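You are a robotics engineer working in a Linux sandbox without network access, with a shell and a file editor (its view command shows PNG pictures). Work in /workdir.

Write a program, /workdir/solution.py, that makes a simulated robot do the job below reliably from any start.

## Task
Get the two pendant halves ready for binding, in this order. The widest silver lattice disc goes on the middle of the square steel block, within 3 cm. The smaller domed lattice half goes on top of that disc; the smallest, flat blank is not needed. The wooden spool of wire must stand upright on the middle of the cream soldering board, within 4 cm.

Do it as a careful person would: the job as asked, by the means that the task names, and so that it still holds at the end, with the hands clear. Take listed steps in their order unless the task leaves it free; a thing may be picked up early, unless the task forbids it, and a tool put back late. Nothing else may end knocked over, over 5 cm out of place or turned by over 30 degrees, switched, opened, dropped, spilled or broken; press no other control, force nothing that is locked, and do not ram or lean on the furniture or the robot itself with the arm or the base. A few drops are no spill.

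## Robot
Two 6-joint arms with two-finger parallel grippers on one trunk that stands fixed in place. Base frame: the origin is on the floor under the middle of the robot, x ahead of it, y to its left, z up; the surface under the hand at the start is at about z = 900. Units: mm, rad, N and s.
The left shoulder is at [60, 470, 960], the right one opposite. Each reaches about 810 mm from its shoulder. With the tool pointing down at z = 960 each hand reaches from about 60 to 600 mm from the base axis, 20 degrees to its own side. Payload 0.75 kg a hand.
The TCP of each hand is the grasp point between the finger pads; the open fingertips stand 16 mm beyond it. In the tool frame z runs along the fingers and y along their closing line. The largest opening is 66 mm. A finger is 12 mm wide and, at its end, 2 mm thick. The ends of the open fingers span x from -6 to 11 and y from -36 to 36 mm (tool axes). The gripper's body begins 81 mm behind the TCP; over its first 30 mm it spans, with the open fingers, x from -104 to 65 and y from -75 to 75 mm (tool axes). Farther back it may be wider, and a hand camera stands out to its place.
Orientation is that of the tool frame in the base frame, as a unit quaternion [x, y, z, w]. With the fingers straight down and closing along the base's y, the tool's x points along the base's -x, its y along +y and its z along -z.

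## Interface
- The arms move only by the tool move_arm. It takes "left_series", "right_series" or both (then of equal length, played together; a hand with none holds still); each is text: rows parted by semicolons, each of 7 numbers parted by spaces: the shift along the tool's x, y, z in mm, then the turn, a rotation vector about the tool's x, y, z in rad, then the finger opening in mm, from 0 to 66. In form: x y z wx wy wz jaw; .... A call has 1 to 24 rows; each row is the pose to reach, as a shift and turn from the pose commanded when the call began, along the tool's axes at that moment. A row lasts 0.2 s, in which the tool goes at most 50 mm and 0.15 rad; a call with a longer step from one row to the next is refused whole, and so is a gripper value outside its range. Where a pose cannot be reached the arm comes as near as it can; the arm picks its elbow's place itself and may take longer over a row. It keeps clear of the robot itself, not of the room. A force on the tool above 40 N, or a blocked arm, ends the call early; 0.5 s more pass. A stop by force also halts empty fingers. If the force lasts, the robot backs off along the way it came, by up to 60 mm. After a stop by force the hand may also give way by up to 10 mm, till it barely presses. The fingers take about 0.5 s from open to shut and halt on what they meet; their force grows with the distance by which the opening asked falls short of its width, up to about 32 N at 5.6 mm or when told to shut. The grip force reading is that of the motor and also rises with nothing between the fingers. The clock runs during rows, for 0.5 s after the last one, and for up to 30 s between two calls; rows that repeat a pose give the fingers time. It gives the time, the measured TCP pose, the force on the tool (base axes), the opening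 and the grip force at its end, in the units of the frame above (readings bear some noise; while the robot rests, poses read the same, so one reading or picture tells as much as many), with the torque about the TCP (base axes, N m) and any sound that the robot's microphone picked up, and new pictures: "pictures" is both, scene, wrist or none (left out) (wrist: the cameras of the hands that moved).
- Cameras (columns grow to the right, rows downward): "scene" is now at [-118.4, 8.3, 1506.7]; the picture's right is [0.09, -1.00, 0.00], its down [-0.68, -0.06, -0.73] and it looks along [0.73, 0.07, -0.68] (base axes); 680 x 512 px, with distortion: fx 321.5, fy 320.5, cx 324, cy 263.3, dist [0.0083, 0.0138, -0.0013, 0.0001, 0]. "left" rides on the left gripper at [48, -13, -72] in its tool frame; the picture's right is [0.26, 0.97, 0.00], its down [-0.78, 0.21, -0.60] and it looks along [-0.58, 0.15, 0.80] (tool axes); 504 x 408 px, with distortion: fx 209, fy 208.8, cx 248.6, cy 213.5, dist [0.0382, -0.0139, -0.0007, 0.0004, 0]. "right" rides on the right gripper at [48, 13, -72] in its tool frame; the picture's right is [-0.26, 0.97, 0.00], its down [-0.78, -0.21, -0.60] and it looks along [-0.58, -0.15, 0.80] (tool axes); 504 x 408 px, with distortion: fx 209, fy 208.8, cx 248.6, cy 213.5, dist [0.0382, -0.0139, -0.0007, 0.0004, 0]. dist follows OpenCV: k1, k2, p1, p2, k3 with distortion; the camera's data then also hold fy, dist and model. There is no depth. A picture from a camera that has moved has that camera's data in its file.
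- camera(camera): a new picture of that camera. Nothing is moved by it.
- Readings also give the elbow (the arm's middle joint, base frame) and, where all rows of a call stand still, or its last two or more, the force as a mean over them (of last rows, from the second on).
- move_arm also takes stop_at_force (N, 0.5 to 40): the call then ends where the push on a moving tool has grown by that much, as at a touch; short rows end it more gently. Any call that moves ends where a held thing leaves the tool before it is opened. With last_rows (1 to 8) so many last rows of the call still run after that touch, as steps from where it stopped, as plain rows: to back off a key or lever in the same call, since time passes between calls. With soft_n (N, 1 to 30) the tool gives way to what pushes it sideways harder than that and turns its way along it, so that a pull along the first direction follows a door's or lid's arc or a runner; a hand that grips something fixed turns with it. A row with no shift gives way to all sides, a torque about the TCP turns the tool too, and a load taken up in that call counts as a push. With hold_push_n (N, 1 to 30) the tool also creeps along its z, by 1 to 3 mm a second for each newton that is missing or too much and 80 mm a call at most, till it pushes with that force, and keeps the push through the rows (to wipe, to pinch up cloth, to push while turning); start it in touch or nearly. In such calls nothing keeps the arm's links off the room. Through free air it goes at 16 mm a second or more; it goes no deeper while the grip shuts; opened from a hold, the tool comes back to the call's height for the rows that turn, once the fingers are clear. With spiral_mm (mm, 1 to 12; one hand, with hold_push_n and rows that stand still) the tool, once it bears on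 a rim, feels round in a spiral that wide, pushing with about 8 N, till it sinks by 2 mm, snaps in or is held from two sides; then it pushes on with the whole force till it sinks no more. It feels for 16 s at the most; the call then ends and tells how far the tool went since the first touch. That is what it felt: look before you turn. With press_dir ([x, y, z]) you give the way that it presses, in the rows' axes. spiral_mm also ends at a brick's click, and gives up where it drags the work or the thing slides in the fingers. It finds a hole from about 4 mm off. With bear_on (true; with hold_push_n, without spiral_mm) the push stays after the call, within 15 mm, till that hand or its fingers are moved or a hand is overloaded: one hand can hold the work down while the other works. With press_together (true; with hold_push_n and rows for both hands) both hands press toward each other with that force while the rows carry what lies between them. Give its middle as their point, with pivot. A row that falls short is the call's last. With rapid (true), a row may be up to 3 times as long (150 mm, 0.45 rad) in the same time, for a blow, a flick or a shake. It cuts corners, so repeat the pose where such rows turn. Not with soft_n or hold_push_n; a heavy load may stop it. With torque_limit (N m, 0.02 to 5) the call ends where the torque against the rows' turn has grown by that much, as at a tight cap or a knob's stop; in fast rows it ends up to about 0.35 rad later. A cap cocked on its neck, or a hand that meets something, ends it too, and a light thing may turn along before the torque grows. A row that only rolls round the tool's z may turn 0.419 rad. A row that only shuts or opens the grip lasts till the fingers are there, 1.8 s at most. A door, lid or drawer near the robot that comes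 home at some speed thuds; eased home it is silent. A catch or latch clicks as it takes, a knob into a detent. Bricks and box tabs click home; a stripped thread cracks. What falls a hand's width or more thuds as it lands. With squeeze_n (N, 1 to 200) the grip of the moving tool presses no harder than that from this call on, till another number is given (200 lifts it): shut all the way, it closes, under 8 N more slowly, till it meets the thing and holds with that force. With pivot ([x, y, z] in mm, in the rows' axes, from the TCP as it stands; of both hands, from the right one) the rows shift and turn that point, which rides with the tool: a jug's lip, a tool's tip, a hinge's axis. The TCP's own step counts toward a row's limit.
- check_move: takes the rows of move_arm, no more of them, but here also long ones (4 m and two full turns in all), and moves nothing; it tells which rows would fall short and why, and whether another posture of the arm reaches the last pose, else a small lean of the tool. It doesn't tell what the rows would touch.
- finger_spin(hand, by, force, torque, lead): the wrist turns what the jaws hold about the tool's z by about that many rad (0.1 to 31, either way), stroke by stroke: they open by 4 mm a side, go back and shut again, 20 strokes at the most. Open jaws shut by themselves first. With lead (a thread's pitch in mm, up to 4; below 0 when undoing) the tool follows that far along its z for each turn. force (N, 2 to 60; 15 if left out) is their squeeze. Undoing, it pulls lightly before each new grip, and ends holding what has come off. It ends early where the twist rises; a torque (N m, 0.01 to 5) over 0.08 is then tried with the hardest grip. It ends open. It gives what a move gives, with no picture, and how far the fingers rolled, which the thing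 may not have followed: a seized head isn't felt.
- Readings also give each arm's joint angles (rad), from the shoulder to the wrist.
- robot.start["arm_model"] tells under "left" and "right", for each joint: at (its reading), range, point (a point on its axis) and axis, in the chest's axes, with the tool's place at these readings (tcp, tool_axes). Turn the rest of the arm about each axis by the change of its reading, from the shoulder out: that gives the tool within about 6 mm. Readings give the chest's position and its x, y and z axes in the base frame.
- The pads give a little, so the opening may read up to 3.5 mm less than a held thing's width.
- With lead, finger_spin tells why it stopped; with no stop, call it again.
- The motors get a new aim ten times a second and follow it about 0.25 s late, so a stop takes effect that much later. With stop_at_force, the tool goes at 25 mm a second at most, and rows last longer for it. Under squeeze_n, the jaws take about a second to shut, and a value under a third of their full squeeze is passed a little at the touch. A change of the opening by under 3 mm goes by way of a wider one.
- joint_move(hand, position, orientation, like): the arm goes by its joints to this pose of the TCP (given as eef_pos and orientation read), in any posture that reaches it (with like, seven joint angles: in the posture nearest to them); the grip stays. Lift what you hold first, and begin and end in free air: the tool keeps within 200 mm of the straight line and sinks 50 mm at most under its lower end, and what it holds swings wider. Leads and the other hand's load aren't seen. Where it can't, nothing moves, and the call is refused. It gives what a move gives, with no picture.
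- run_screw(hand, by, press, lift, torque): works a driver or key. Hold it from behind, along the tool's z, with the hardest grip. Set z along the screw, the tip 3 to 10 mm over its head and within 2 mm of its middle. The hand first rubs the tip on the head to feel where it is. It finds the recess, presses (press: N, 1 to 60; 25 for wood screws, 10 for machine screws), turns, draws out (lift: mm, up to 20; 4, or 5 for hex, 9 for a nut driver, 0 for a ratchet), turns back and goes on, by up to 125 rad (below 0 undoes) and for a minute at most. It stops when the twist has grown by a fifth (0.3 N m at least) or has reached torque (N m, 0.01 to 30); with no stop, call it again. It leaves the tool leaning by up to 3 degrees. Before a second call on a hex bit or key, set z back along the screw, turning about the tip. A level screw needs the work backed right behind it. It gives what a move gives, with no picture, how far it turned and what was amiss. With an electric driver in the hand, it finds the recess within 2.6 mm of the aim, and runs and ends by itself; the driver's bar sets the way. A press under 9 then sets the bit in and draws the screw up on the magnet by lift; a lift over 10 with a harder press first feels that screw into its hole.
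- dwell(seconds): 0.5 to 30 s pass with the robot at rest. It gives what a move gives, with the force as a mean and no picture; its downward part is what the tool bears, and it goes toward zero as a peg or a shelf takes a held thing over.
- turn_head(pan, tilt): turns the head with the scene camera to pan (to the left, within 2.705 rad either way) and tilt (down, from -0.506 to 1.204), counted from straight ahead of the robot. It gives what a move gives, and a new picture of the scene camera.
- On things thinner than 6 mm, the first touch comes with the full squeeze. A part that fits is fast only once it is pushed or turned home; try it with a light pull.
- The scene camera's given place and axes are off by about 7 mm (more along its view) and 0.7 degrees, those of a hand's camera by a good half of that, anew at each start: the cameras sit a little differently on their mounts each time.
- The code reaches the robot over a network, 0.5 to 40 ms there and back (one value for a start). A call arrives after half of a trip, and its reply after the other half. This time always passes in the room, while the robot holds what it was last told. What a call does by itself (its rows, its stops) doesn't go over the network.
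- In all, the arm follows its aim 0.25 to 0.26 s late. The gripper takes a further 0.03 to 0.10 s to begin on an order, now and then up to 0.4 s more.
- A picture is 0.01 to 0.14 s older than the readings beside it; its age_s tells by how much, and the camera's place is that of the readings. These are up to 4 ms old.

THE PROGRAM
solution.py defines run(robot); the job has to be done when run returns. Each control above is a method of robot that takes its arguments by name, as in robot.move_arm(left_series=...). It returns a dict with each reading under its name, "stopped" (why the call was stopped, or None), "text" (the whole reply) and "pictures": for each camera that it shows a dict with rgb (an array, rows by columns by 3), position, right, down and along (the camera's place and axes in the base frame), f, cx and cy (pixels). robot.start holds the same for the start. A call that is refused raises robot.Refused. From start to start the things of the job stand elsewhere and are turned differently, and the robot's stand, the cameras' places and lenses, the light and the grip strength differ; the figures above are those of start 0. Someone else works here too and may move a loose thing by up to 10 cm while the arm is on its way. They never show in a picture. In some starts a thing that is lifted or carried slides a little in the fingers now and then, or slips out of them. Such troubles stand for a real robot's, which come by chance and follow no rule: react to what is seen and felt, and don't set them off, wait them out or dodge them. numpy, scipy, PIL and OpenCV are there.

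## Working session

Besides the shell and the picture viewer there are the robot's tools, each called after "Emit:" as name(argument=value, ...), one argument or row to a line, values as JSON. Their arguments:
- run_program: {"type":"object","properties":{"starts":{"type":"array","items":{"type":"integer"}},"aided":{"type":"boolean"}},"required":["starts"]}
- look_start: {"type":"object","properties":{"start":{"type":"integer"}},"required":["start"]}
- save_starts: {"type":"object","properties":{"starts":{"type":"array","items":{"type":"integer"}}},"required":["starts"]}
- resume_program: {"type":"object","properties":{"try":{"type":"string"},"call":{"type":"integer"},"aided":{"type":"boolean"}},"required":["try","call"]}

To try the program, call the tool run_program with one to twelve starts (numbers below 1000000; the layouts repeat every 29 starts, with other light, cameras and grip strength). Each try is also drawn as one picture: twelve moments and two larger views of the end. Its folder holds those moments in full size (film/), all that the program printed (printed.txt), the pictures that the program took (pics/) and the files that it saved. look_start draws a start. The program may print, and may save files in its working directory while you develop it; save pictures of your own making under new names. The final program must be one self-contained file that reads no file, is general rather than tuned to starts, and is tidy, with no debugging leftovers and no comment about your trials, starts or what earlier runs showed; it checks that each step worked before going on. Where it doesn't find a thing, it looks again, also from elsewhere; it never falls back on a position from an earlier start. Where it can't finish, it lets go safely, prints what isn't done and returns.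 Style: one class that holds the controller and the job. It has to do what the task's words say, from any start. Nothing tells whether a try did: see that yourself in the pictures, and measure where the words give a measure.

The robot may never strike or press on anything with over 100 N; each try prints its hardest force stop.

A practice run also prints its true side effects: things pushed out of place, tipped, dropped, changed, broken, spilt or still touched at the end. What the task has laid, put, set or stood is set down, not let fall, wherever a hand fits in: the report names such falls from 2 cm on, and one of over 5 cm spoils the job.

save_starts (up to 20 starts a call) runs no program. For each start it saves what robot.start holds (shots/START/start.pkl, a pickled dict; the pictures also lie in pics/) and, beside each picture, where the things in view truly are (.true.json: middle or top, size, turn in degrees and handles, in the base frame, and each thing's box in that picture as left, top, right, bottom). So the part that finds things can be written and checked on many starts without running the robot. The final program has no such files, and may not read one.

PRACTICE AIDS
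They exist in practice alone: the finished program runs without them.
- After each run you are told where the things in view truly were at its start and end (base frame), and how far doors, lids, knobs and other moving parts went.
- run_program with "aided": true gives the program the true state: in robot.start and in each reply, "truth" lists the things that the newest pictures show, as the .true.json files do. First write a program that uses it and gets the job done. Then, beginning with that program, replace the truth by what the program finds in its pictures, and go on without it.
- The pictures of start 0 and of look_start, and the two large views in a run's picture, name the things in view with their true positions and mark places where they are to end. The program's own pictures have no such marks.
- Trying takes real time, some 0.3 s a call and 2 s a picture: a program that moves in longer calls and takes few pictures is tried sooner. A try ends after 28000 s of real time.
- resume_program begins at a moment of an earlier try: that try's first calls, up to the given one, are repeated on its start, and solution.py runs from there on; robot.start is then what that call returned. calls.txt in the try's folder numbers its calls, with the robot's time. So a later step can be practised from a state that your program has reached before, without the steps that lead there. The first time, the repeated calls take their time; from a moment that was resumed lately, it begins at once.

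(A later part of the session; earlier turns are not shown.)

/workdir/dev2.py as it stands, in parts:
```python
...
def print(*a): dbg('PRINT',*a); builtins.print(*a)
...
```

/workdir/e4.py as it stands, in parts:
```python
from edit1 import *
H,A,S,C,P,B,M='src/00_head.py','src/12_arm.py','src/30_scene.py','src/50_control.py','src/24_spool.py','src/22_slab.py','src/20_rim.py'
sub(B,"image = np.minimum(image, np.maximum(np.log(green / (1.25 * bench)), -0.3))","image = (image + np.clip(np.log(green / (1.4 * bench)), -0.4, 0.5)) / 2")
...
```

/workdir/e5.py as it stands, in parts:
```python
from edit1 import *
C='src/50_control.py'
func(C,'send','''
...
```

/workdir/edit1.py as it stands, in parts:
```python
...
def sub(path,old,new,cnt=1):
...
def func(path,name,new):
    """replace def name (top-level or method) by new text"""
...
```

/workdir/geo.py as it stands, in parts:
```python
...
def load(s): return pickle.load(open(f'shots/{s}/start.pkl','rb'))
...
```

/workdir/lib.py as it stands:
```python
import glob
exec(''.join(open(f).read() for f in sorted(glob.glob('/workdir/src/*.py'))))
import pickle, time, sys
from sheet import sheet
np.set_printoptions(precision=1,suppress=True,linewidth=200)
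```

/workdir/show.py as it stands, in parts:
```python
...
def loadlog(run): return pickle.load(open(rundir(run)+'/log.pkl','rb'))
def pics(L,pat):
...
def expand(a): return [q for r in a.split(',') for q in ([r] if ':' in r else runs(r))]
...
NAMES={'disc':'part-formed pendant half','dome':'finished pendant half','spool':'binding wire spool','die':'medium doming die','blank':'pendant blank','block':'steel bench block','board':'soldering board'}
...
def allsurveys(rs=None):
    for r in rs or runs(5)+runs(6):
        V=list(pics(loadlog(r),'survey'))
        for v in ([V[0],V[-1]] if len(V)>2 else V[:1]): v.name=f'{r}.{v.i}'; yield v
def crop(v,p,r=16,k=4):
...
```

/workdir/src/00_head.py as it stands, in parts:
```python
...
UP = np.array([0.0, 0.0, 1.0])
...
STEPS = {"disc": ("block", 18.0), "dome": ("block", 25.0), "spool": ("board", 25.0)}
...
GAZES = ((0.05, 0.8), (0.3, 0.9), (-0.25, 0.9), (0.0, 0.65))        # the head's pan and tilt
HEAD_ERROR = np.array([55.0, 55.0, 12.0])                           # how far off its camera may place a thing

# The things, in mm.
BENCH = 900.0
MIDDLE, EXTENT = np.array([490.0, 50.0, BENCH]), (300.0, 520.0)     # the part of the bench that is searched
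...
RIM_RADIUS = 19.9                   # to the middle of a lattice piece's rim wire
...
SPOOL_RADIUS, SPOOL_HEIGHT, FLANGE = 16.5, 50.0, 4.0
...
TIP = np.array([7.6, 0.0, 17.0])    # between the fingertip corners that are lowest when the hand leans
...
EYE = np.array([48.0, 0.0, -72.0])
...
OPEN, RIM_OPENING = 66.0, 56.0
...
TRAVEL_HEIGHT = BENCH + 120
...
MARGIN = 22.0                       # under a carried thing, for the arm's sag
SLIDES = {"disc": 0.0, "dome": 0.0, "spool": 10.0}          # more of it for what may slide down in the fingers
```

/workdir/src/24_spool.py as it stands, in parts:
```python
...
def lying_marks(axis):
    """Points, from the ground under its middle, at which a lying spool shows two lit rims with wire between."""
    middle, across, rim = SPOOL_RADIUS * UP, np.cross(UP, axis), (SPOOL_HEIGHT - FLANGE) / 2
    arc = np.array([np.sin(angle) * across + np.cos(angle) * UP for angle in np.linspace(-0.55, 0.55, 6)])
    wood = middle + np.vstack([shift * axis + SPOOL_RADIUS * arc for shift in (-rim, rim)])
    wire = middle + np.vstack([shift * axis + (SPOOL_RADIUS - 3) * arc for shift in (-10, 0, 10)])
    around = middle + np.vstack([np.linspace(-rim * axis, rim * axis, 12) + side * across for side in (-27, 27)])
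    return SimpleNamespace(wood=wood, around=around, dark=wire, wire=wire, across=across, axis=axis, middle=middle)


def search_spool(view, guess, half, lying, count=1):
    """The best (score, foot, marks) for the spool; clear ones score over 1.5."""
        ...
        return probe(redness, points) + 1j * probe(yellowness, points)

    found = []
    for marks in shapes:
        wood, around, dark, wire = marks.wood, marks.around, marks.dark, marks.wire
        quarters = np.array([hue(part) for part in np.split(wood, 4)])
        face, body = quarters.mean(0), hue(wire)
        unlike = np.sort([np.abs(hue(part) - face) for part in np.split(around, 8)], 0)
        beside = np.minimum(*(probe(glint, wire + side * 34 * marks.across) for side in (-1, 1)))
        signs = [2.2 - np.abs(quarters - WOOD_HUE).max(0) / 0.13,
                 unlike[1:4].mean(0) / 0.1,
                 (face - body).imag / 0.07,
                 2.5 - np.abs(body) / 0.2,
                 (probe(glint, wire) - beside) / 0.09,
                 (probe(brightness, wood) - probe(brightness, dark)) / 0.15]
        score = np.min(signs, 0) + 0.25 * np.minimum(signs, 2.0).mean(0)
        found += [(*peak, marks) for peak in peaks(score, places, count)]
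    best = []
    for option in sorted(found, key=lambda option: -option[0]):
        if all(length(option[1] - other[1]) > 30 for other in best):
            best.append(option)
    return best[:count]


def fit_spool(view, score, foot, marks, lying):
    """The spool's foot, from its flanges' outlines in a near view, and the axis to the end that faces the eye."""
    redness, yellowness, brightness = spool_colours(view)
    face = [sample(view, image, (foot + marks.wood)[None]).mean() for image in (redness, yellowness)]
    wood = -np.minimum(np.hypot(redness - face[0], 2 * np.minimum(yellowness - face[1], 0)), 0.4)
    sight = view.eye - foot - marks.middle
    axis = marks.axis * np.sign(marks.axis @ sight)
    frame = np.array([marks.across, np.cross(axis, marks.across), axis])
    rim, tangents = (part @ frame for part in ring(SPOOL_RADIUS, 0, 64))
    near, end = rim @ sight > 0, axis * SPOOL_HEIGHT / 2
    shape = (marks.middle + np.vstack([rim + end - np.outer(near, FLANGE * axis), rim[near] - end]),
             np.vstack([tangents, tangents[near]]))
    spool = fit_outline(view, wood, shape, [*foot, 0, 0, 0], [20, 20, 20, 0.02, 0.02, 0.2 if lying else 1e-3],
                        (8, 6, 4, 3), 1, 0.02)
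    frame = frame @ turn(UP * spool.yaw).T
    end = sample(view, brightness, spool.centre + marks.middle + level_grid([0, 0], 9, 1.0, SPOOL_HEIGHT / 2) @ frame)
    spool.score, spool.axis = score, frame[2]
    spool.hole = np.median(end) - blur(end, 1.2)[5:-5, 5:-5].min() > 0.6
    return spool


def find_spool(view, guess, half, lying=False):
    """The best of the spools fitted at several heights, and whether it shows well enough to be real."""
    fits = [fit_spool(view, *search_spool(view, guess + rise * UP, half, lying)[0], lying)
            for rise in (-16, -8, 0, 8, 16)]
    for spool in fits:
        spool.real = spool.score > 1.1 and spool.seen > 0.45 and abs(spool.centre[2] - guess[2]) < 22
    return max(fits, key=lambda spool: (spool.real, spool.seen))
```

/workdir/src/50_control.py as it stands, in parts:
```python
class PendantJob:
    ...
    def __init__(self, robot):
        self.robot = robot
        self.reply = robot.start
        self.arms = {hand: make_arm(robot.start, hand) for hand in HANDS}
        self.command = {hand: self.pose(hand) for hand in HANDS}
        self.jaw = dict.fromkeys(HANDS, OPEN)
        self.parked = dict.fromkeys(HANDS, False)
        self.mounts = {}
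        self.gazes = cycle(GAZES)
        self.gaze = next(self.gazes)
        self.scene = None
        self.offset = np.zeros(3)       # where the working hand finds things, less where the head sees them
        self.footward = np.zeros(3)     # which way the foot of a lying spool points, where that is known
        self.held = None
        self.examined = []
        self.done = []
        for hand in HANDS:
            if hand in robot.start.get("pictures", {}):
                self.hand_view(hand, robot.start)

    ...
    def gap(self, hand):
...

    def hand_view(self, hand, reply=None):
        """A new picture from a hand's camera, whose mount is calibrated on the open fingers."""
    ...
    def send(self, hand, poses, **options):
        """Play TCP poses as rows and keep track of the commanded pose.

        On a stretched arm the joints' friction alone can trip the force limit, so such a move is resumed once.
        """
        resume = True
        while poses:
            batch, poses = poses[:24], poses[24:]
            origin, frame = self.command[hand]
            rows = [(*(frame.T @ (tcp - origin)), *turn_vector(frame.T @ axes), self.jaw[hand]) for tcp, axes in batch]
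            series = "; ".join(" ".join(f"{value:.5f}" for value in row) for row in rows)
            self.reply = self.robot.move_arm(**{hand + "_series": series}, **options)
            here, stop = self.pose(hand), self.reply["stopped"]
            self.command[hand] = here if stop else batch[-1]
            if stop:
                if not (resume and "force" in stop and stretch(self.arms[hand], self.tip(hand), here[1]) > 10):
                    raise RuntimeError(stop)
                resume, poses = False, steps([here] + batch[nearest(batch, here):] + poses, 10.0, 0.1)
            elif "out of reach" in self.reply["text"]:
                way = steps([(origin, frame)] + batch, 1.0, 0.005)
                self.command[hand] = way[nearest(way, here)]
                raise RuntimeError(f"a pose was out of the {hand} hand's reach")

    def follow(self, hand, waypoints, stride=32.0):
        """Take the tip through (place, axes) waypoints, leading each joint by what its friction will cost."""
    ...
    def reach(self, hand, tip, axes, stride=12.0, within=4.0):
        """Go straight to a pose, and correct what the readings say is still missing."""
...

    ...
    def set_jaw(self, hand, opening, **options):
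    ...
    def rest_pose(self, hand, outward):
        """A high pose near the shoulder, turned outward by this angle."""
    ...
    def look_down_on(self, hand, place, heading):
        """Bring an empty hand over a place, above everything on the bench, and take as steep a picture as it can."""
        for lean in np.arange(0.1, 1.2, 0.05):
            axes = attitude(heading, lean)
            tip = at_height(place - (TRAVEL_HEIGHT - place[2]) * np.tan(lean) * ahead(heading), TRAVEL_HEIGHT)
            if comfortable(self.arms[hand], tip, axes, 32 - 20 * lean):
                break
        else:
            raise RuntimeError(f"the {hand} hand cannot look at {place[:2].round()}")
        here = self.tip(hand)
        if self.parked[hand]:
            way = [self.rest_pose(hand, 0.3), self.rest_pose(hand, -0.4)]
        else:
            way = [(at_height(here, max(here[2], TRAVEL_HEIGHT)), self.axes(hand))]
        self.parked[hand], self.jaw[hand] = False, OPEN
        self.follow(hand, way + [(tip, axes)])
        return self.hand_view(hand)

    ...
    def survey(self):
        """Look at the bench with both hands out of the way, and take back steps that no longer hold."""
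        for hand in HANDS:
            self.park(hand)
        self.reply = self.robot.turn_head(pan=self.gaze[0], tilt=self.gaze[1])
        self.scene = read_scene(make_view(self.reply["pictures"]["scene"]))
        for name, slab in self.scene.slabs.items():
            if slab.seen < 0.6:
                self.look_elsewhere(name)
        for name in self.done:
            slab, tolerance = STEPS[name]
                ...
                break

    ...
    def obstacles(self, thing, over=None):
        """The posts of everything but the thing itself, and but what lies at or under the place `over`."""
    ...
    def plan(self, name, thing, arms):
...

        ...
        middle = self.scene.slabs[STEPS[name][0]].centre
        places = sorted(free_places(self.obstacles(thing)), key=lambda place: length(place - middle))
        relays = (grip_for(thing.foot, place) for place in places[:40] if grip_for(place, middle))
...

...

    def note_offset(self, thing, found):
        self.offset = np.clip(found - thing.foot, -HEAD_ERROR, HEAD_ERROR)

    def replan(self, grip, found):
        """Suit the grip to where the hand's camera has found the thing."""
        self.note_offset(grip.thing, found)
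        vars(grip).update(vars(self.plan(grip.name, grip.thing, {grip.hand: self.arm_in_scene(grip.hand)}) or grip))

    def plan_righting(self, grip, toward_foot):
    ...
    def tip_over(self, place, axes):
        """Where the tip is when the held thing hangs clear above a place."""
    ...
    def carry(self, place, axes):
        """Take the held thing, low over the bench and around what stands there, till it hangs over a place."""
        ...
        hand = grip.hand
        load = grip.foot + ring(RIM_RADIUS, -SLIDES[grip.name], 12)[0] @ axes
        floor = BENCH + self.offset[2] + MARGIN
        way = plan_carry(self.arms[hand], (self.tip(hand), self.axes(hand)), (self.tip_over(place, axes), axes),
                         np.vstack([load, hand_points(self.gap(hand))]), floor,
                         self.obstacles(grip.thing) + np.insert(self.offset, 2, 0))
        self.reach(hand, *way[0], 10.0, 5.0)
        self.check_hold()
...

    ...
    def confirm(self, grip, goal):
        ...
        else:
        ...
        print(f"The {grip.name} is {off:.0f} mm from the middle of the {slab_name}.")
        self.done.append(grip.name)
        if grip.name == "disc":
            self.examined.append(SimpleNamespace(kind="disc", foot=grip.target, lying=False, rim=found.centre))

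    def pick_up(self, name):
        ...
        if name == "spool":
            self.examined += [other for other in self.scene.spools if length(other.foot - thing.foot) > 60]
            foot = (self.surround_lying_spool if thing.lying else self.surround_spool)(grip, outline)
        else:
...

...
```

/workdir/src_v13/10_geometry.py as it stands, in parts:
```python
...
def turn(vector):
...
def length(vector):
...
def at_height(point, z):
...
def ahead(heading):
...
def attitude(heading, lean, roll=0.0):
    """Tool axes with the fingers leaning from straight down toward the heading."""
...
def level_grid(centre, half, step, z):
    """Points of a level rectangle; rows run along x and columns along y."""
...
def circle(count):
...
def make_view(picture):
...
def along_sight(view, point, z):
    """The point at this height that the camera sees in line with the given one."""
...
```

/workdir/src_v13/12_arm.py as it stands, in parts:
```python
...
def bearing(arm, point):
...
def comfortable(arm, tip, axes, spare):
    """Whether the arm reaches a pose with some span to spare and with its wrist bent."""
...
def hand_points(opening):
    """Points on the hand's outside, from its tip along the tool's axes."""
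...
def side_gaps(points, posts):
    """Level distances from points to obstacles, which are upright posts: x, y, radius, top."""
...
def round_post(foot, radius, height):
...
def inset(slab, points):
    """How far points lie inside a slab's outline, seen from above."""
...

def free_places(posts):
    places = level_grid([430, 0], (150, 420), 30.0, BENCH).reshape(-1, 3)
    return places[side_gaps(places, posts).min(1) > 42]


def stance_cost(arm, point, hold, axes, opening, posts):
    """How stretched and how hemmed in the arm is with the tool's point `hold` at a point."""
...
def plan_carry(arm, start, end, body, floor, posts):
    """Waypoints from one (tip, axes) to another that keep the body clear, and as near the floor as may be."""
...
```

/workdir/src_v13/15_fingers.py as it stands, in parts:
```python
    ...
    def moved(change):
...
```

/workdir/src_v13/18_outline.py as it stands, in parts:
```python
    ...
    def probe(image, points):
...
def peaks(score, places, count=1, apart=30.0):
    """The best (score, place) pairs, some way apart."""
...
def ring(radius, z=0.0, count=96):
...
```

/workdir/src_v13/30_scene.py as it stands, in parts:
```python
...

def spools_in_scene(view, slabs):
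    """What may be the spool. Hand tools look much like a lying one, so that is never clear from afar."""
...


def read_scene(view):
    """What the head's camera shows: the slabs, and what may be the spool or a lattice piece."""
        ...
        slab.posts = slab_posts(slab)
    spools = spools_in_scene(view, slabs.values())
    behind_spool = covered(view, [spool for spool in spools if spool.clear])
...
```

View /workdir/v/a.png

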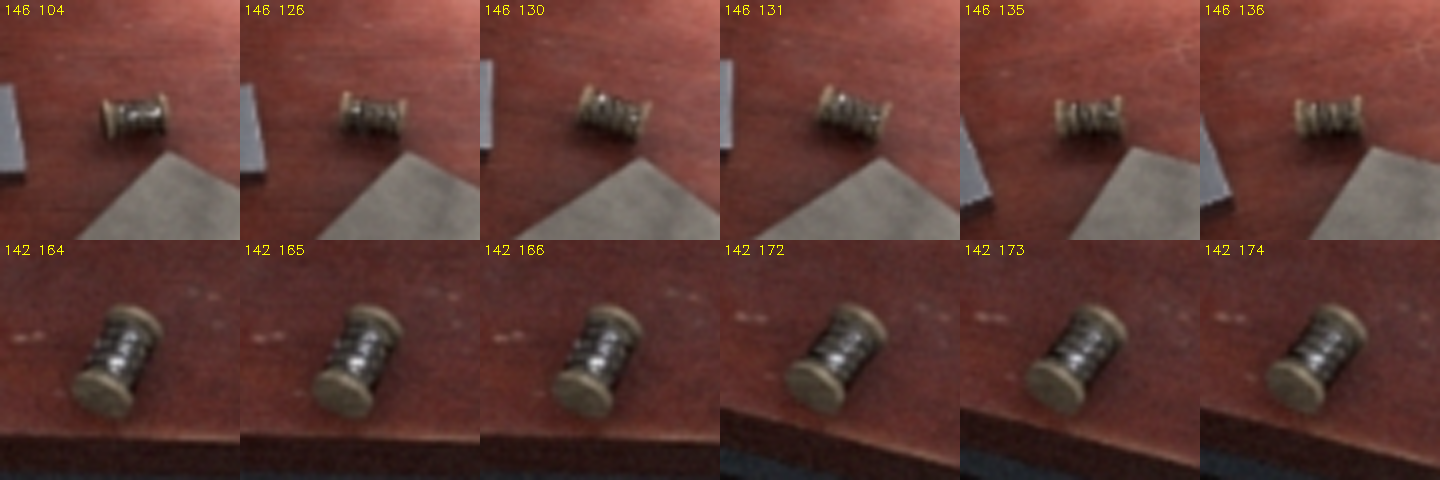

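```bash
cd /workdir && awk '/cannot look/{f=1} f' runs/020_start142/debug.txt | sed 's/  */ /g; s/ L\[.*//' | grep -v -e park -e "find_slab" -e look_down -e "sink/" -e read_scene | grep -B7 -e "spool at \[2" -e "lying_spool/follow" | grep -v -e "\[ 7" -e "--" | cut -c1-115; cat > t46.py <<'EOF'
from show import *
import lib,inspect
src=''.join(open('src/24_spool.py').read()).replace("        found += [(*peak, marks) for peak in peaks(score, places, count)]","        i=np.unravel_index(score.argmax(),score.shape); marks.signs=np.array(signs)[:,i[0],i[1]]\n        found += [(*peak, marks) for peak in peaks(score, places, count)]")
exec(src)
import re
cases=[]
for r in expand('9:1,9:8,10,17:123,20:146,20:142'):
    L=loadlog(r); loadlog.cache_clear(); seen=[]
    for v in pics(L,'survey'):
        t=[t for t in (v.truth or []) if t['name']==NAMES['spool'] and 'centre' in t]
        if t and 60<t[0].get('tilt',0)<120: c=np.array(t[0]['centre'])
        elif r=='20:146' and 100<v.i<140: c=np.array([511,-19,917.])
        elif r=='20:142' and v.i in (122,164,172): c=np.array([410,-138,917.] if v.i==122 else [270,5,917.])
        elif r=='17:123' and 124<v.i<165: c=np.array([535,-85,917.] if v.i<130 else [410,130,917.])
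        else: continue
        if sum(length(c-s)<10 for s in seen)>=(4 if r=='20:146' else 2): continue
        seen.append(c); cases.append((f'{r}.{v.i}',SimpleNamespace(rgb=v.rgb,lens=v.lens,dist=v.dist,axes=v.axes,eye=v.eye),c))
pickle.dump(cases,open('lying.pkl','wb'))
for n,v,c in cases:
    s,f,m=search_spool(v,at_height(c,900),36,True)[0]
    print(n,c.round(),(f-c)[:2].round(),f'{s:.2f}',m.signs,round(np.degrees(np.arctan2(m.axis[1],m.axis[0]))))
EOF
python3 t46.py
```

```text
PRINT Trouble: the right hand cannot look at [276. 20.].
 * plan_lying_grip right lean 0.95 head 2.64
PRINT Trouble: the right hand cannot look at [276. 20.].
 * plan_grip spool left cost - lean 0.90 head -0.88 -1.20
 169 picture
 * find_spool [271.8 15.5 890.1] tilt [-2.1 -0.5] seen 0.31 score 1.21
PRINT Trouble: looking for the spool at [278. 6.] showed nothing.
 * plan_lying_grip right lean 0.95 head -0.22
 195 picture
 * plan_grip spool right cost - lean 0.60 head 0.89 0.84
 201 picture
 * find_spool [271.4 -3.6 887.3] tilt [-1.5 0.1] seen 0.40 score 0.53
PRINT Trouble: looking for the spool at [282. 14.] showed nothing.
 * plan_lying_grip right lean 0.95 head 2.64
PRINT Trouble: the right hand cannot look at [276. 22.].
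 * plan_grip spool right cost - lean 0.60 head 1.39 0.84
 208 picture
 * find_spool [224.3 84.2 888.3] tilt [0.5 0.7] seen 0.34 score 0.79
PRINT Trouble: looking for the spool at [280. 14.] showed nothing.
 * plan_lying_grip left lean 0.30 head -0.50
 220 picture
 * find_spool [263.1 19.4 903. ] tilt [0.9 2.5] seen 0.85 score 1.90
 * plan_lying_grip left lean 0.30 head -0.50
 221 examine_spool/follow l [242.6 29.9 957.5] F [6.7, -19.5, 2.9] 66.0
 222 picture
 * find_spool [265.5 20.6 901.7] tilt [1. 2.7] seen 0.88 score 2.56
 223 surround_lying_spool/follow l [263.1 24.4 947.5] F [-6.5, 15.8, -1.9] 66.0
 * plan_lying_grip left lean 0.95 head -2.44
 264 picture
 * find_spool [335.6 75.5 903.5] tilt [ 0.4 -0.6] seen 0.83 score 2.34
 * plan_lying_grip left lean 0.95 head -2.44
 265 examine_spool/follow l [326.5 71.1 960.2] F [2.3, -2.7, 4.8] 66.0
 266 picture
 * find_spool [342.3 73.9 907.9] tilt [-0.6 0.9] seen 0.50 score 2.05
 267 surround_lying_spool/follow l [331.7 70.7 958. ] F [-17.6, 10.5, -2.1] 66.0
9:1.88 [564.  53. 917.] [-16.  -6.] 1.48 [1.1 3.  1.2 2.1 1.7 1.5] 140
9:1.89 [564.  53. 917.] [-16.  -4.] 1.74 [1.5 3.2 1.3 2.2 1.7 1.5] 140
9:8.96 [ 324. -100.  931.] [  6. -10.] 1.59 [1.6 1.7 1.2 2.  1.5 1.5] 120
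9:8.102 [ 324. -100.  931.] [  6. -10.] 1.70 [1.6 1.7 1.3 2.1 1.5 1.5] 120
10:8.23 [594. 106. 917.] [ -4. -12.] 2.01 [1.6 2.7 1.6 2.  1.8 2. ] 140
10:8.60 [342.  98. 917.] [  0. -10.] 1.69 [1.3 3.6 2.  2.1 1.4 1.3] 30
10:10.20 [512.  61. 917.] [20.  6.] 1.54 [1.2 2.9 1.2 1.6 1.5 1.2] 140
10:10.21 [512.  61. 917.] [20.  6.] 1.51 [1.1 2.8 1.2 1.6 1.6 1.2] 140
10:10.59 [422. 149. 917.] [12. 16.] 1.53 [1.1 2.7 2.2 1.6 1.1 1.4] 40
10:10.65 [422. 149. 917.] [20. 14.] 1.49 [1.2 4.1 1.8 1.7 1.1 1.1] 40
10:11.24 [602. 190. 917.] [ 2. -2.] 1.26 [0.9 3.1 1.1 1.5 1.3 1. ] 160
10:11.25 [602. 190. 917.] [ 2. -2.] 1.17 [0.8 3.3 1.  1.5 1.4 1. ] 170
10:11.67 [344. 121. 917.] [-6.  0.] 1.57 [1.4 4.  1.4 1.3 1.2 1.8] 30
10:11.90 [341. 123. 916.] [-4. -2.] 1.55 [1.4 4.  1.4 1.4 1.2 1.3] 20
10:13.22 [351. -44. 931.] [ 8. 14.] 1.18 [1.6 1.  1.1 2.  0.9 1. ] 70
10:13.28 [351. -44. 931.] [ 8. 14.] 1.17 [1.6 1.  1.1 2.  0.9 1. ] 70
17:123.125 [535. -85. 917.] [14. 10.] 1.65 [1.7 2.8 1.2 1.9 1.4 1.3] 150
20:146.104 [511. -19. 917.] [ -2. -12.] 1.26 [1.  1.  1.  1.9 1.  1. ] 90
20:146.126 [511. -19. 917.] [-2. -8.] 0.84 [1.6 0.8 0.5 1.7 0.6 2.1] 80
20:146.130 [511. -19. 917.] [-36. -30.] 0.88 [1.1 2.3 0.6 0.6 0.6 1.2] 30
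20:146.131 [511. -19. 917.] [-10.  -4.] 0.77 [1.2 1.4 0.5 1.3 0.5 2.7] 70
20:142.122 [ 410. -138.  917.] [14.  2.] 1.61 [1.3 2.4 1.2 1.9 1.4 1.2] 10
20:142.164 [270.   5. 917.] [ 6. 16.] 1.87 [1.6 3.5 1.7 2.  1.5 1.4] 160
20:142.172 [270.   5. 917.] [4. 6.] 1.83 [1.6 3.9 1.6 2.2 1.4 1.4] 160
```

```bash
cd /workdir && cat > t47.py <<'EOF'
from show import *
cases=pickle.load(open('lying.pkl','rb'))
for n,v,c in cases:
    S=read_scene(v); o=[]
    for l in S.lattices:
        g=along_sight(v,l.foot+3*UP,l.foot[2]+SPOOL_RADIUS)-SPOOL_RADIUS*UP
        s,f,m=search_spool(v,g,12,True)[0]
        o.append(f"{'*' if length((f-c)[:2])<35 else ''}{s:.2f}"+(f"{(g-c)[:2].round()}{(f-c)[:2].round()}{round(np.degrees(np.arctan2(m.axis[1],m.axis[0])))}{'+' if l.clear else '-'}" if length((f-c)[:2])<35 else ''))
    print(n,*o)
print(np.round(loadlog('20:146')[0][2]['arm_model']['left']['range'],2).tolist())
EOF
python3 t47.py
```

```text
9:1.88 0.10 0.36 *-0.21[  2. -16.][-10.  -4.]140- -0.24 -0.19
9:1.89 0.02 *-0.01[  4. -13.][-8. -5.]130- -0.26 -0.58
9:8.96 -0.00 0.04 -0.13 *1.52[-5.  1.][-3. -5.]120+ *0.27[ -5. -35.][-17. -23.]0+
9:8.102 0.03 0.05 -0.14 *1.64[-5.  1.][-9. -9.]110+ *0.28[ -5. -35.][-17. -23.]10+
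10:8.23 -0.23 -0.55 0.08 *1.54[ 11. -16.][ -1. -12.]140-
10:8.60 -0.31 0.09 -0.49 *-0.20[17.  2.][  5. -10.]40- *1.61[-14. -20.][-2. -8.]30-
10:10.20 -0.60 -0.17 -0.86 *0.35[39. -0.][27. 10.]140-
10:10.21 -0.49 -0.14 -0.85 *0.45[39. -0.][27. 10.]140-
10:10.59 -0.51 -0.08 -0.83 *-0.30[39. 27.][27. 15.]50- *1.12[ 7. -0.][19. 12.]40-
10:10.65 -0.58 -0.14 -0.90 *-0.33[39. 27.][27. 15.]50-
10:11.24 -1.13 -0.80 -1.62 *1.26[-8.  4.][ 2. -2.]170-
10:11.25 -1.33 -0.76 -1.46 *0.85[-12.   4.][-0. -0.]170-
10:11.67 0.18 -1.59 -0.70 *-0.96[21.  8.][ 9. -4.]40- *1.63[-10. -11.][ 2. -3.]30-
10:11.90 0.21 -0.70 -1.35 *-0.96[26.  4.][16. 12.]80- *1.56[-13. -10.][-1. -2.]20-
10:13.22 0.12 -0.32 -0.33 *0.56[-2. -4.][-10.   8.]50+ *0.91[10. 29.][-2. 17.]70+
10:13.28 0.15 -0.25 -0.34 *0.58[-2. -4.][-10.   8.]50+ *0.91[10. 29.][-2. 17.]70+
17:123.125 -0.39 0.17 -0.49
20:146.104 0.04 *1.26[ 10. -16.][ -2. -12.]100- 0.20 0.23
20:146.126 0.09 *0.85[10. -2.][-2. -6.]70- 0.19 0.24
20:146.130 0.08 *0.85[18. -4.][10. -8.]80- 0.19
20:146.131 0.10 *0.73[20. -2.][10. -8.]80- 0.18
20:142.122 -0.01 -0.14 -0.37
20:142.164 -0.00 *1.79[ 9. 13.][ 5. 17.]160- -0.11 -0.17
20:142.172 0.01 *1.86[-5. 17.][3. 5.]160- *0.35[26.  5.][14. 13.]160- -0.11 -0.31
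[[-3.05, 3.05], [-1.82, 1.22], [0.0, 0.0], [0.03, 3.11], [-3.05, 3.05], [-1.83, 2.2], [-3.05, 3.05]]
```

```bash
cd /workdir && cat > t48.py <<'EOF'
from show import *
from multiprocessing import Pool
cases=pickle.load(open('lying.pkl','rb'))
base=open('src/24_spool.py').read()
AR="    around = middle + np.vstack([np.linspace(-rim * axis, rim * axis, 12) + side * across for side in (-27, 27)])\n"
V={'base':[],
 'ring':[(AR,"    around = middle + 42 * circle(24)\n")],
 'ring+soft':[(AR,"    around = middle + 42 * circle(24)\n"),("score = np.min(signs, 0) +","score = np.sort(signs, 0)[:1 + 2 * lying].mean(0) +")],
 'soft':[("score = np.min(signs, 0) +","score = np.sort(signs, 0)[:1 + 2 * lying].mean(0) +")],
 'calm':[(AR,"    around = middle + 42 * circle(24)\n"),("beside = np.minimum(*(probe(glint, wire + side * 34 * marks.across) for side in (-1, 1)))","beside = np.median([probe(glint, part) for part in np.split(around, 8)], 0)"),("score = np.min(signs, 0) +","score = np.sort(signs, 0)[:1 + lying].mean(0) +")],
}
def one(k):
    s=base
    for a,b in V[k]: assert a in s; s=s.replace(a,b)
    g=dict(globals()); exec(s,g); out=[]
    for n,v,c in cases:
        R=g['search_spool'](v,MIDDLE,EXTENT,True,count=8)
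        t=[(i,r[0]) for i,r in enumerate(R) if length((r[1]-c)[:2])<30]; f=[r[0] for r in R if length((r[1]-c)[:2])>50]
        out.append(f'{t[0][0]}:{t[0][1]:.1f}/{f[0]:.1f}' if t else '--')
    return k+' '+' '.join(out)
with Pool(2) as p: print('\n'.join(p.map(one,V)))
EOF
time python3 t48.py
```

```text
base 0:1.5/1.4 0:1.7/1.5 0:1.6/1.3 0:1.7/1.3 0:2.0/1.5 0:1.7/1.5 1:1.5/1.6 1:1.6/1.6 2:1.5/1.6 2:1.5/1.6 2:1.3/1.8 2:1.2/1.8 1:1.5/1.8 1:1.5/1.8 2:1.1/1.3 2:1.1/1.3 0:1.7/1.5 2:1.3/1.4 4:0.9/1.3 6:0.8/1.4 -- 0:1.6/1.6 0:1.8/1.6 1:1.6/1.7
ring 0:1.5/1.5 0:1.7/1.5 0:1.6/1.3 0:1.7/1.3 0:2.0/1.6 0:1.7/1.5 1:1.5/1.7 1:1.6/1.6 1:1.5/1.6 2:1.5/1.6 1:1.3/1.9 1:1.2/1.8 1:1.5/1.8 1:1.5/1.9 2:1.1/1.3 2:1.1/1.3 0:1.7/1.4 2:1.3/1.4 4:0.9/1.3 4:0.9/1.4 -- 0:1.6/1.6 0:1.8/1.7 1:1.6/1.7
ring+soft 0:1.7/1.7 0:1.9/1.7 0:1.7/1.5 0:1.8/1.5 0:2.2/1.7 0:1.8/1.6 1:1.6/1.8 1:1.6/1.7 1:1.7/1.7 1:1.7/1.8 4:1.3/1.9 4:1.3/1.9 1:1.7/1.9 1:1.6/1.9 3:1.3/1.4 2:1.4/1.4 0:1.9/1.8 4:1.4/1.5 5:1.2/1.5 5:1.2/1.6 5:1.2/1.6 1:1.7/1.8 0:1.9/1.8 1:1.8/1.8
soft 0:1.7/1.6 0:1.9/1.7 0:1.7/1.5 0:1.8/1.5 0:2.2/1.6 0:1.8/1.6 1:1.6/1.7 1:1.6/1.7 0:1.7/1.7 1:1.7/1.7 4:1.3/1.9 4:1.3/1.9 1:1.7/1.9 1:1.6/1.9 4:1.3/1.5 3:1.3/1.5 0:1.9/1.8 3:1.4/1.5 7:1.1/1.4 -- -- 1:1.7/1.8 0:1.9/1.7 1:1.8/1.8
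calm 0:1.6/1.6 0:1.8/1.6 0:1.6/1.4 0:1.7/1.3 0:2.0/1.6 0:1.7/1.6 1:1.6/1.8 1:1.6/1.7 1:1.5/1.7 2:1.5/1.7 1:1.3/2.0 1:1.2/1.9 1:1.6/1.9 1:1.5/1.9 2:1.2/1.3 2:1.2/1.3 0:1.8/1.5 2:1.3/1.4 -- -- -- 1:1.6/1.7 0:1.8/1.7 1:1.6/1.8
real	2m16.941s
user	3m19.993s
sys	0m18.657s
```

```bash
cd /workdir && cp -r src src_v14 && python3 - <<'EOF'
from edit1 import *
C='src/50_control.py'; S='src/24_spool.py'; N='src/30_scene.py'; A='src/12_arm.py'; H='src/00_head.py'
sub(H,'''# how far off its camera may place a thing
''','''# how far off its camera may place a thing
DRIFT = 28.0                                                        # and how much that varies over the bench
''')
sub(S,"spool.score, spool.axis = score, frame[2]","spool.score, spool.axis, spool.lying = score, frame[2], lying")
func(N,'spools_in_scene','''
def spool_candidate(foot, lying, axis, rank):
    """Hand tools look much like a lying spool, so that is never clear from afar."""
    height = 2 * SPOOL_RADIUS if lying else SPOOL_HEIGHT
    posts = np.vstack([round_post(foot + end * lying * axis, SPOOL_RADIUS, height) for end in (-12, 12)])
    return SimpleNamespace(kind=None, foot=foot, lying=lying, axis=axis, posts=posts, rank=rank,
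                           clear=rank < -1.5 and not lying)


def spools_in_scene(view, slabs, last_held):
    """What may be the spool. Near where it was last held, faint matches count too."""
    searches = [(False, MIDDLE, EXTENT, 0.0), (True, MIDDLE, EXTENT, 0.0)]
    if last_held is not None:
        searches.append((True, at_height(last_held, BENCH), 130, 1.0))
    spools = []
    for lying, middle, half, bonus in searches:
        for score, foot, marks in search_spool(view, middle, half, lying, count=3):
            for slab in slabs:
                raised = along_sight(view, foot + 2 * marks.middle, slab.centre[2] + 2 * marks.middle[2])
                if inset(slab, raised) > 0:
                    foot = raised - 2 * marks.middle
            if score + bonus > 1.0:
                spools.append(spool_candidate(foot, lying, marks.axis, -score - bonus))
    return spools
''')
sub(N,"def read_scene(view):","def read_scene(view, last_held):")
sub(N,"spools_in_scene(view, slabs.values())","spools_in_scene(view, slabs.values(), last_held)")
func(A,'free_places','''
def free_places(posts):
    """Places with room all round, and more of it toward the bench's front edge."""
    places = level_grid([450, 0], (150, 420), 30.0, BENCH).reshape(-1, 3)
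    return places[np.minimum(side_gaps(places, posts), side_gaps(places - [30, 0, 0], posts)).min(1) > 42]
''')
sub(C,'''        self.held = None
        self.examined = []
''','''        self.held = None
        self.last_held = {}
        self.sighted = []               # the spool as a hand's camera saw it, where the head's saw it wrongly
        self.examined = []
''')
sub(C,'''            self.command[hand] = here if stop else batch[-1]
''','''            self.command[hand] = here if stop else batch[-1]
            if self.held:
                self.last_held[self.held.name] = self.tip(hand) - self.offset
''')
sub(C,'''        self.scene = read_scene(make_view(self.reply["pictures"]["scene"]))
''','''        self.scene = read_scene(make_view(self.reply["pictures"]["scene"]), self.last_held.get("spool"))
        self.scene.spools += self.sighted
        self.sighted = []
''')
sub(C,'''        for lean in np.arange(0.1, 1.2, 0.05):
            axes = attitude(heading, lean)
            tip = at_height(place - (TRAVEL_HEIGHT - place[2]) * np.tan(lean) * ahead(heading), TRAVEL_HEIGHT)
''','''        for way, lean in product((heading, bearing(self.arms[hand], place)), np.arange(0.1, 1.2, 0.05)):
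            axes = attitude(way, lean)
            tip = at_height(place - (TRAVEL_HEIGHT - place[2]) * np.tan(lean) * ahead(way), TRAVEL_HEIGHT)
''')
sub(C,'''            way = [self.rest_pose(hand, 0.3), self.rest_pose(hand, -0.4)]
        else:
            way = [(at_height(here, max(here[2], TRAVEL_HEIGHT)), self.axes(hand))]
        self.parked[hand], self.jaw[hand] = False, OPEN
        self.follow(hand, way + [(tip, axes)])
''','''            via = [self.rest_pose(hand, 0.3), self.rest_pose(hand, -0.4)]
        else:
            via = [(at_height(here, max(here[2], TRAVEL_HEIGHT)), self.axes(hand))]
        self.parked[hand], self.jaw[hand] = False, OPEN
        self.follow(hand, via + [(tip, axes)])
''')
func(C,'note_offset','''
    def note_offset(self, thing, found):
        """Once a step has shown the head's error, a thing that is found farther off than that has been moved."""
        change = at_height(found - self.offset - thing.foot, 0)
        if self.done and length(change) > DRIFT:
            thing.foot = thing.foot + change
        self.offset = np.clip(found - thing.foot, -HEAD_ERROR, HEAD_ERROR)
''')
func(C,'examine_spool','''
    def sight_spool(self, grip):
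        """The spool at a candidate, from above. If it lies otherwise than the head saw it, the work starts anew."""
        thing = grip.thing
        view = self.look_down_on(grip.hand, thing.foot + 25 * UP, grip.heading)
        spool = find_spool(view, thing.foot, 80, thing.lying)
        if not spool.real or spool.seen < 0.6:
            spool = max(spool, find_spool(view, thing.foot, 80, not thing.lying), key=credit)
        seen = spool_candidate(spool.centre - self.offset, spool.lying, spool.axis, -np.inf)
        astray = thing.lying and length(seen.foot - thing.foot) > DRIFT
        if spool.real and (astray or abs(spool.axis @ thing.axis) < 0.94):
            seen.kind, self.sighted = "spool", [seen]
            self.examined.append(seen)
            raise RuntimeError(f"the spool {'lies' if spool.lying else 'stands'} otherwise than it seemed from afar")
        thing.axis = spool.axis
        return spool

    def examine_spool(self, grip):
        """Whether a candidate is the spool, and its outline once two near looks in a row agree on its place."""
        hand, spool = grip.hand, self.sight_spool(grip)
        for _ in range(3):
            if not spool.real:
                break
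            self.replan(grip, spool.centre)
            axes = attitude(grip.heading, grip.lean)
            eye = axes @ (EYE - TIP)
            if spool.lying:
                tip = at_height(spool.centre - 85 * ahead(grip.heading) - eye, spool.centre[2] + 55)
            else:
                tip = at_height(spool.centre - 45 * axes[:, 2], spool.centre[2] + 105 - eye[2])
            if axes[:, 1] @ self.axes(hand)[:, 1] < 0:
                self.look_down_on(hand, spool.centre, bearing(self.arms[hand], spool.centre))
            self.follow(hand, [(tip, axes)], 20.0)
            before, spool = spool, find_spool(self.hand_view(hand), spool.centre, 20, spool.lying)
            if spool.real and length(spool.centre - before.centre) < 14:
                return "spool", spool
        return None, spool
''')
sub(S,'''    return max(fits, key=lambda spool: (spool.real, spool.seen))
''','''    return max(fits, key=credit)


def credit(spool):
    return spool.real, spool.seen
''')
sub(C,'''        load = grip.foot + ring(RIM_RADIUS, -SLIDES[grip.name], 12)[0] @ axes
        floor = BENCH + self.offset[2] + MARGIN
        way = plan_carry(self.arms[hand], (self.tip(hand), self.axes(hand)), (self.tip_over(place, axes), axes),
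                         np.vstack([load, hand_points(self.gap(hand))]), floor,
                         self.obstacles(grip.thing) + np.insert(self.offset, 2, 0))
''','''        body = np.vstack([grip.foot + ring(RIM_RADIUS, 0, 12)[0] @ axes, hand_points(self.gap(hand))])
        doubt = 0.0 if self.done else max(length(self.offset) - DRIFT, 0.0)
        posts = self.obstacles(grip.thing) + np.insert(self.offset + SLIDES[grip.name] * UP, 2, doubt)
        way = plan_carry(self.arms[hand], (self.tip(hand), self.axes(hand)), (self.tip_over(place, axes), axes),
                         body, BENCH + self.offset[2] + MARGIN, posts)
''')
sub(C,'''        self.done.append(grip.name)
''','''        self.done.append(grip.name)
        self.offset = np.clip(slab.centre - grip.target, -HEAD_ERROR, HEAD_ERROR)
''')
sub(C,'''            self.examined += [other for other in self.scene.spools if length(other.foot - thing.foot) > 60]
''','')
EOF
cat > hook_tip2.py <<'EOF'
def hook(j,R):
    STEPS.pop('disc',None); STEPS.pop('dome',None)
    rng=np.random.default_rng(int(abs(R.start['left_eef_pos'][0]*7+R.start['right_eef_pos'][2])*10))
    put=j.put_down
    def tipped():
        j.put_down=put; g=j.held; h=g.hand
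        a=j.tip(h)+j.axes(h)@g.foot; b=g.target+j.offset; u=rng.uniform(0.15,1.0); p=a+u*(b-a)
        p[2]=b[2] if inset(j.scene.slabs['board'],p-j.offset)>-15 else a[2]
        hd=bearing(j.arms[h],p); j.carry(p,attitude(hd,g.lean))
        for k in range(50):
            d=rng.uniform(0,6.28); axes=turn(0.62*ahead(d))@attitude(hd,g.lean); tip=p+24*UP-axes@g.foot
            if comfortable(j.arms[h],tip,axes,10) and (tip+hand_points(66)@axes.T)[:,2].min()>p[2]+18: break
        j.reach(h,tip,axes); j.set_jaw(h,66.); j.held=None; print('dropped at',p.round())
    j.put_down=tipped
EOF
bash build.sh dev2.py hook_tip2.py
```

```text
unused ['NAMES', 'hook'] long []
missing attrs [] unused methods []
```

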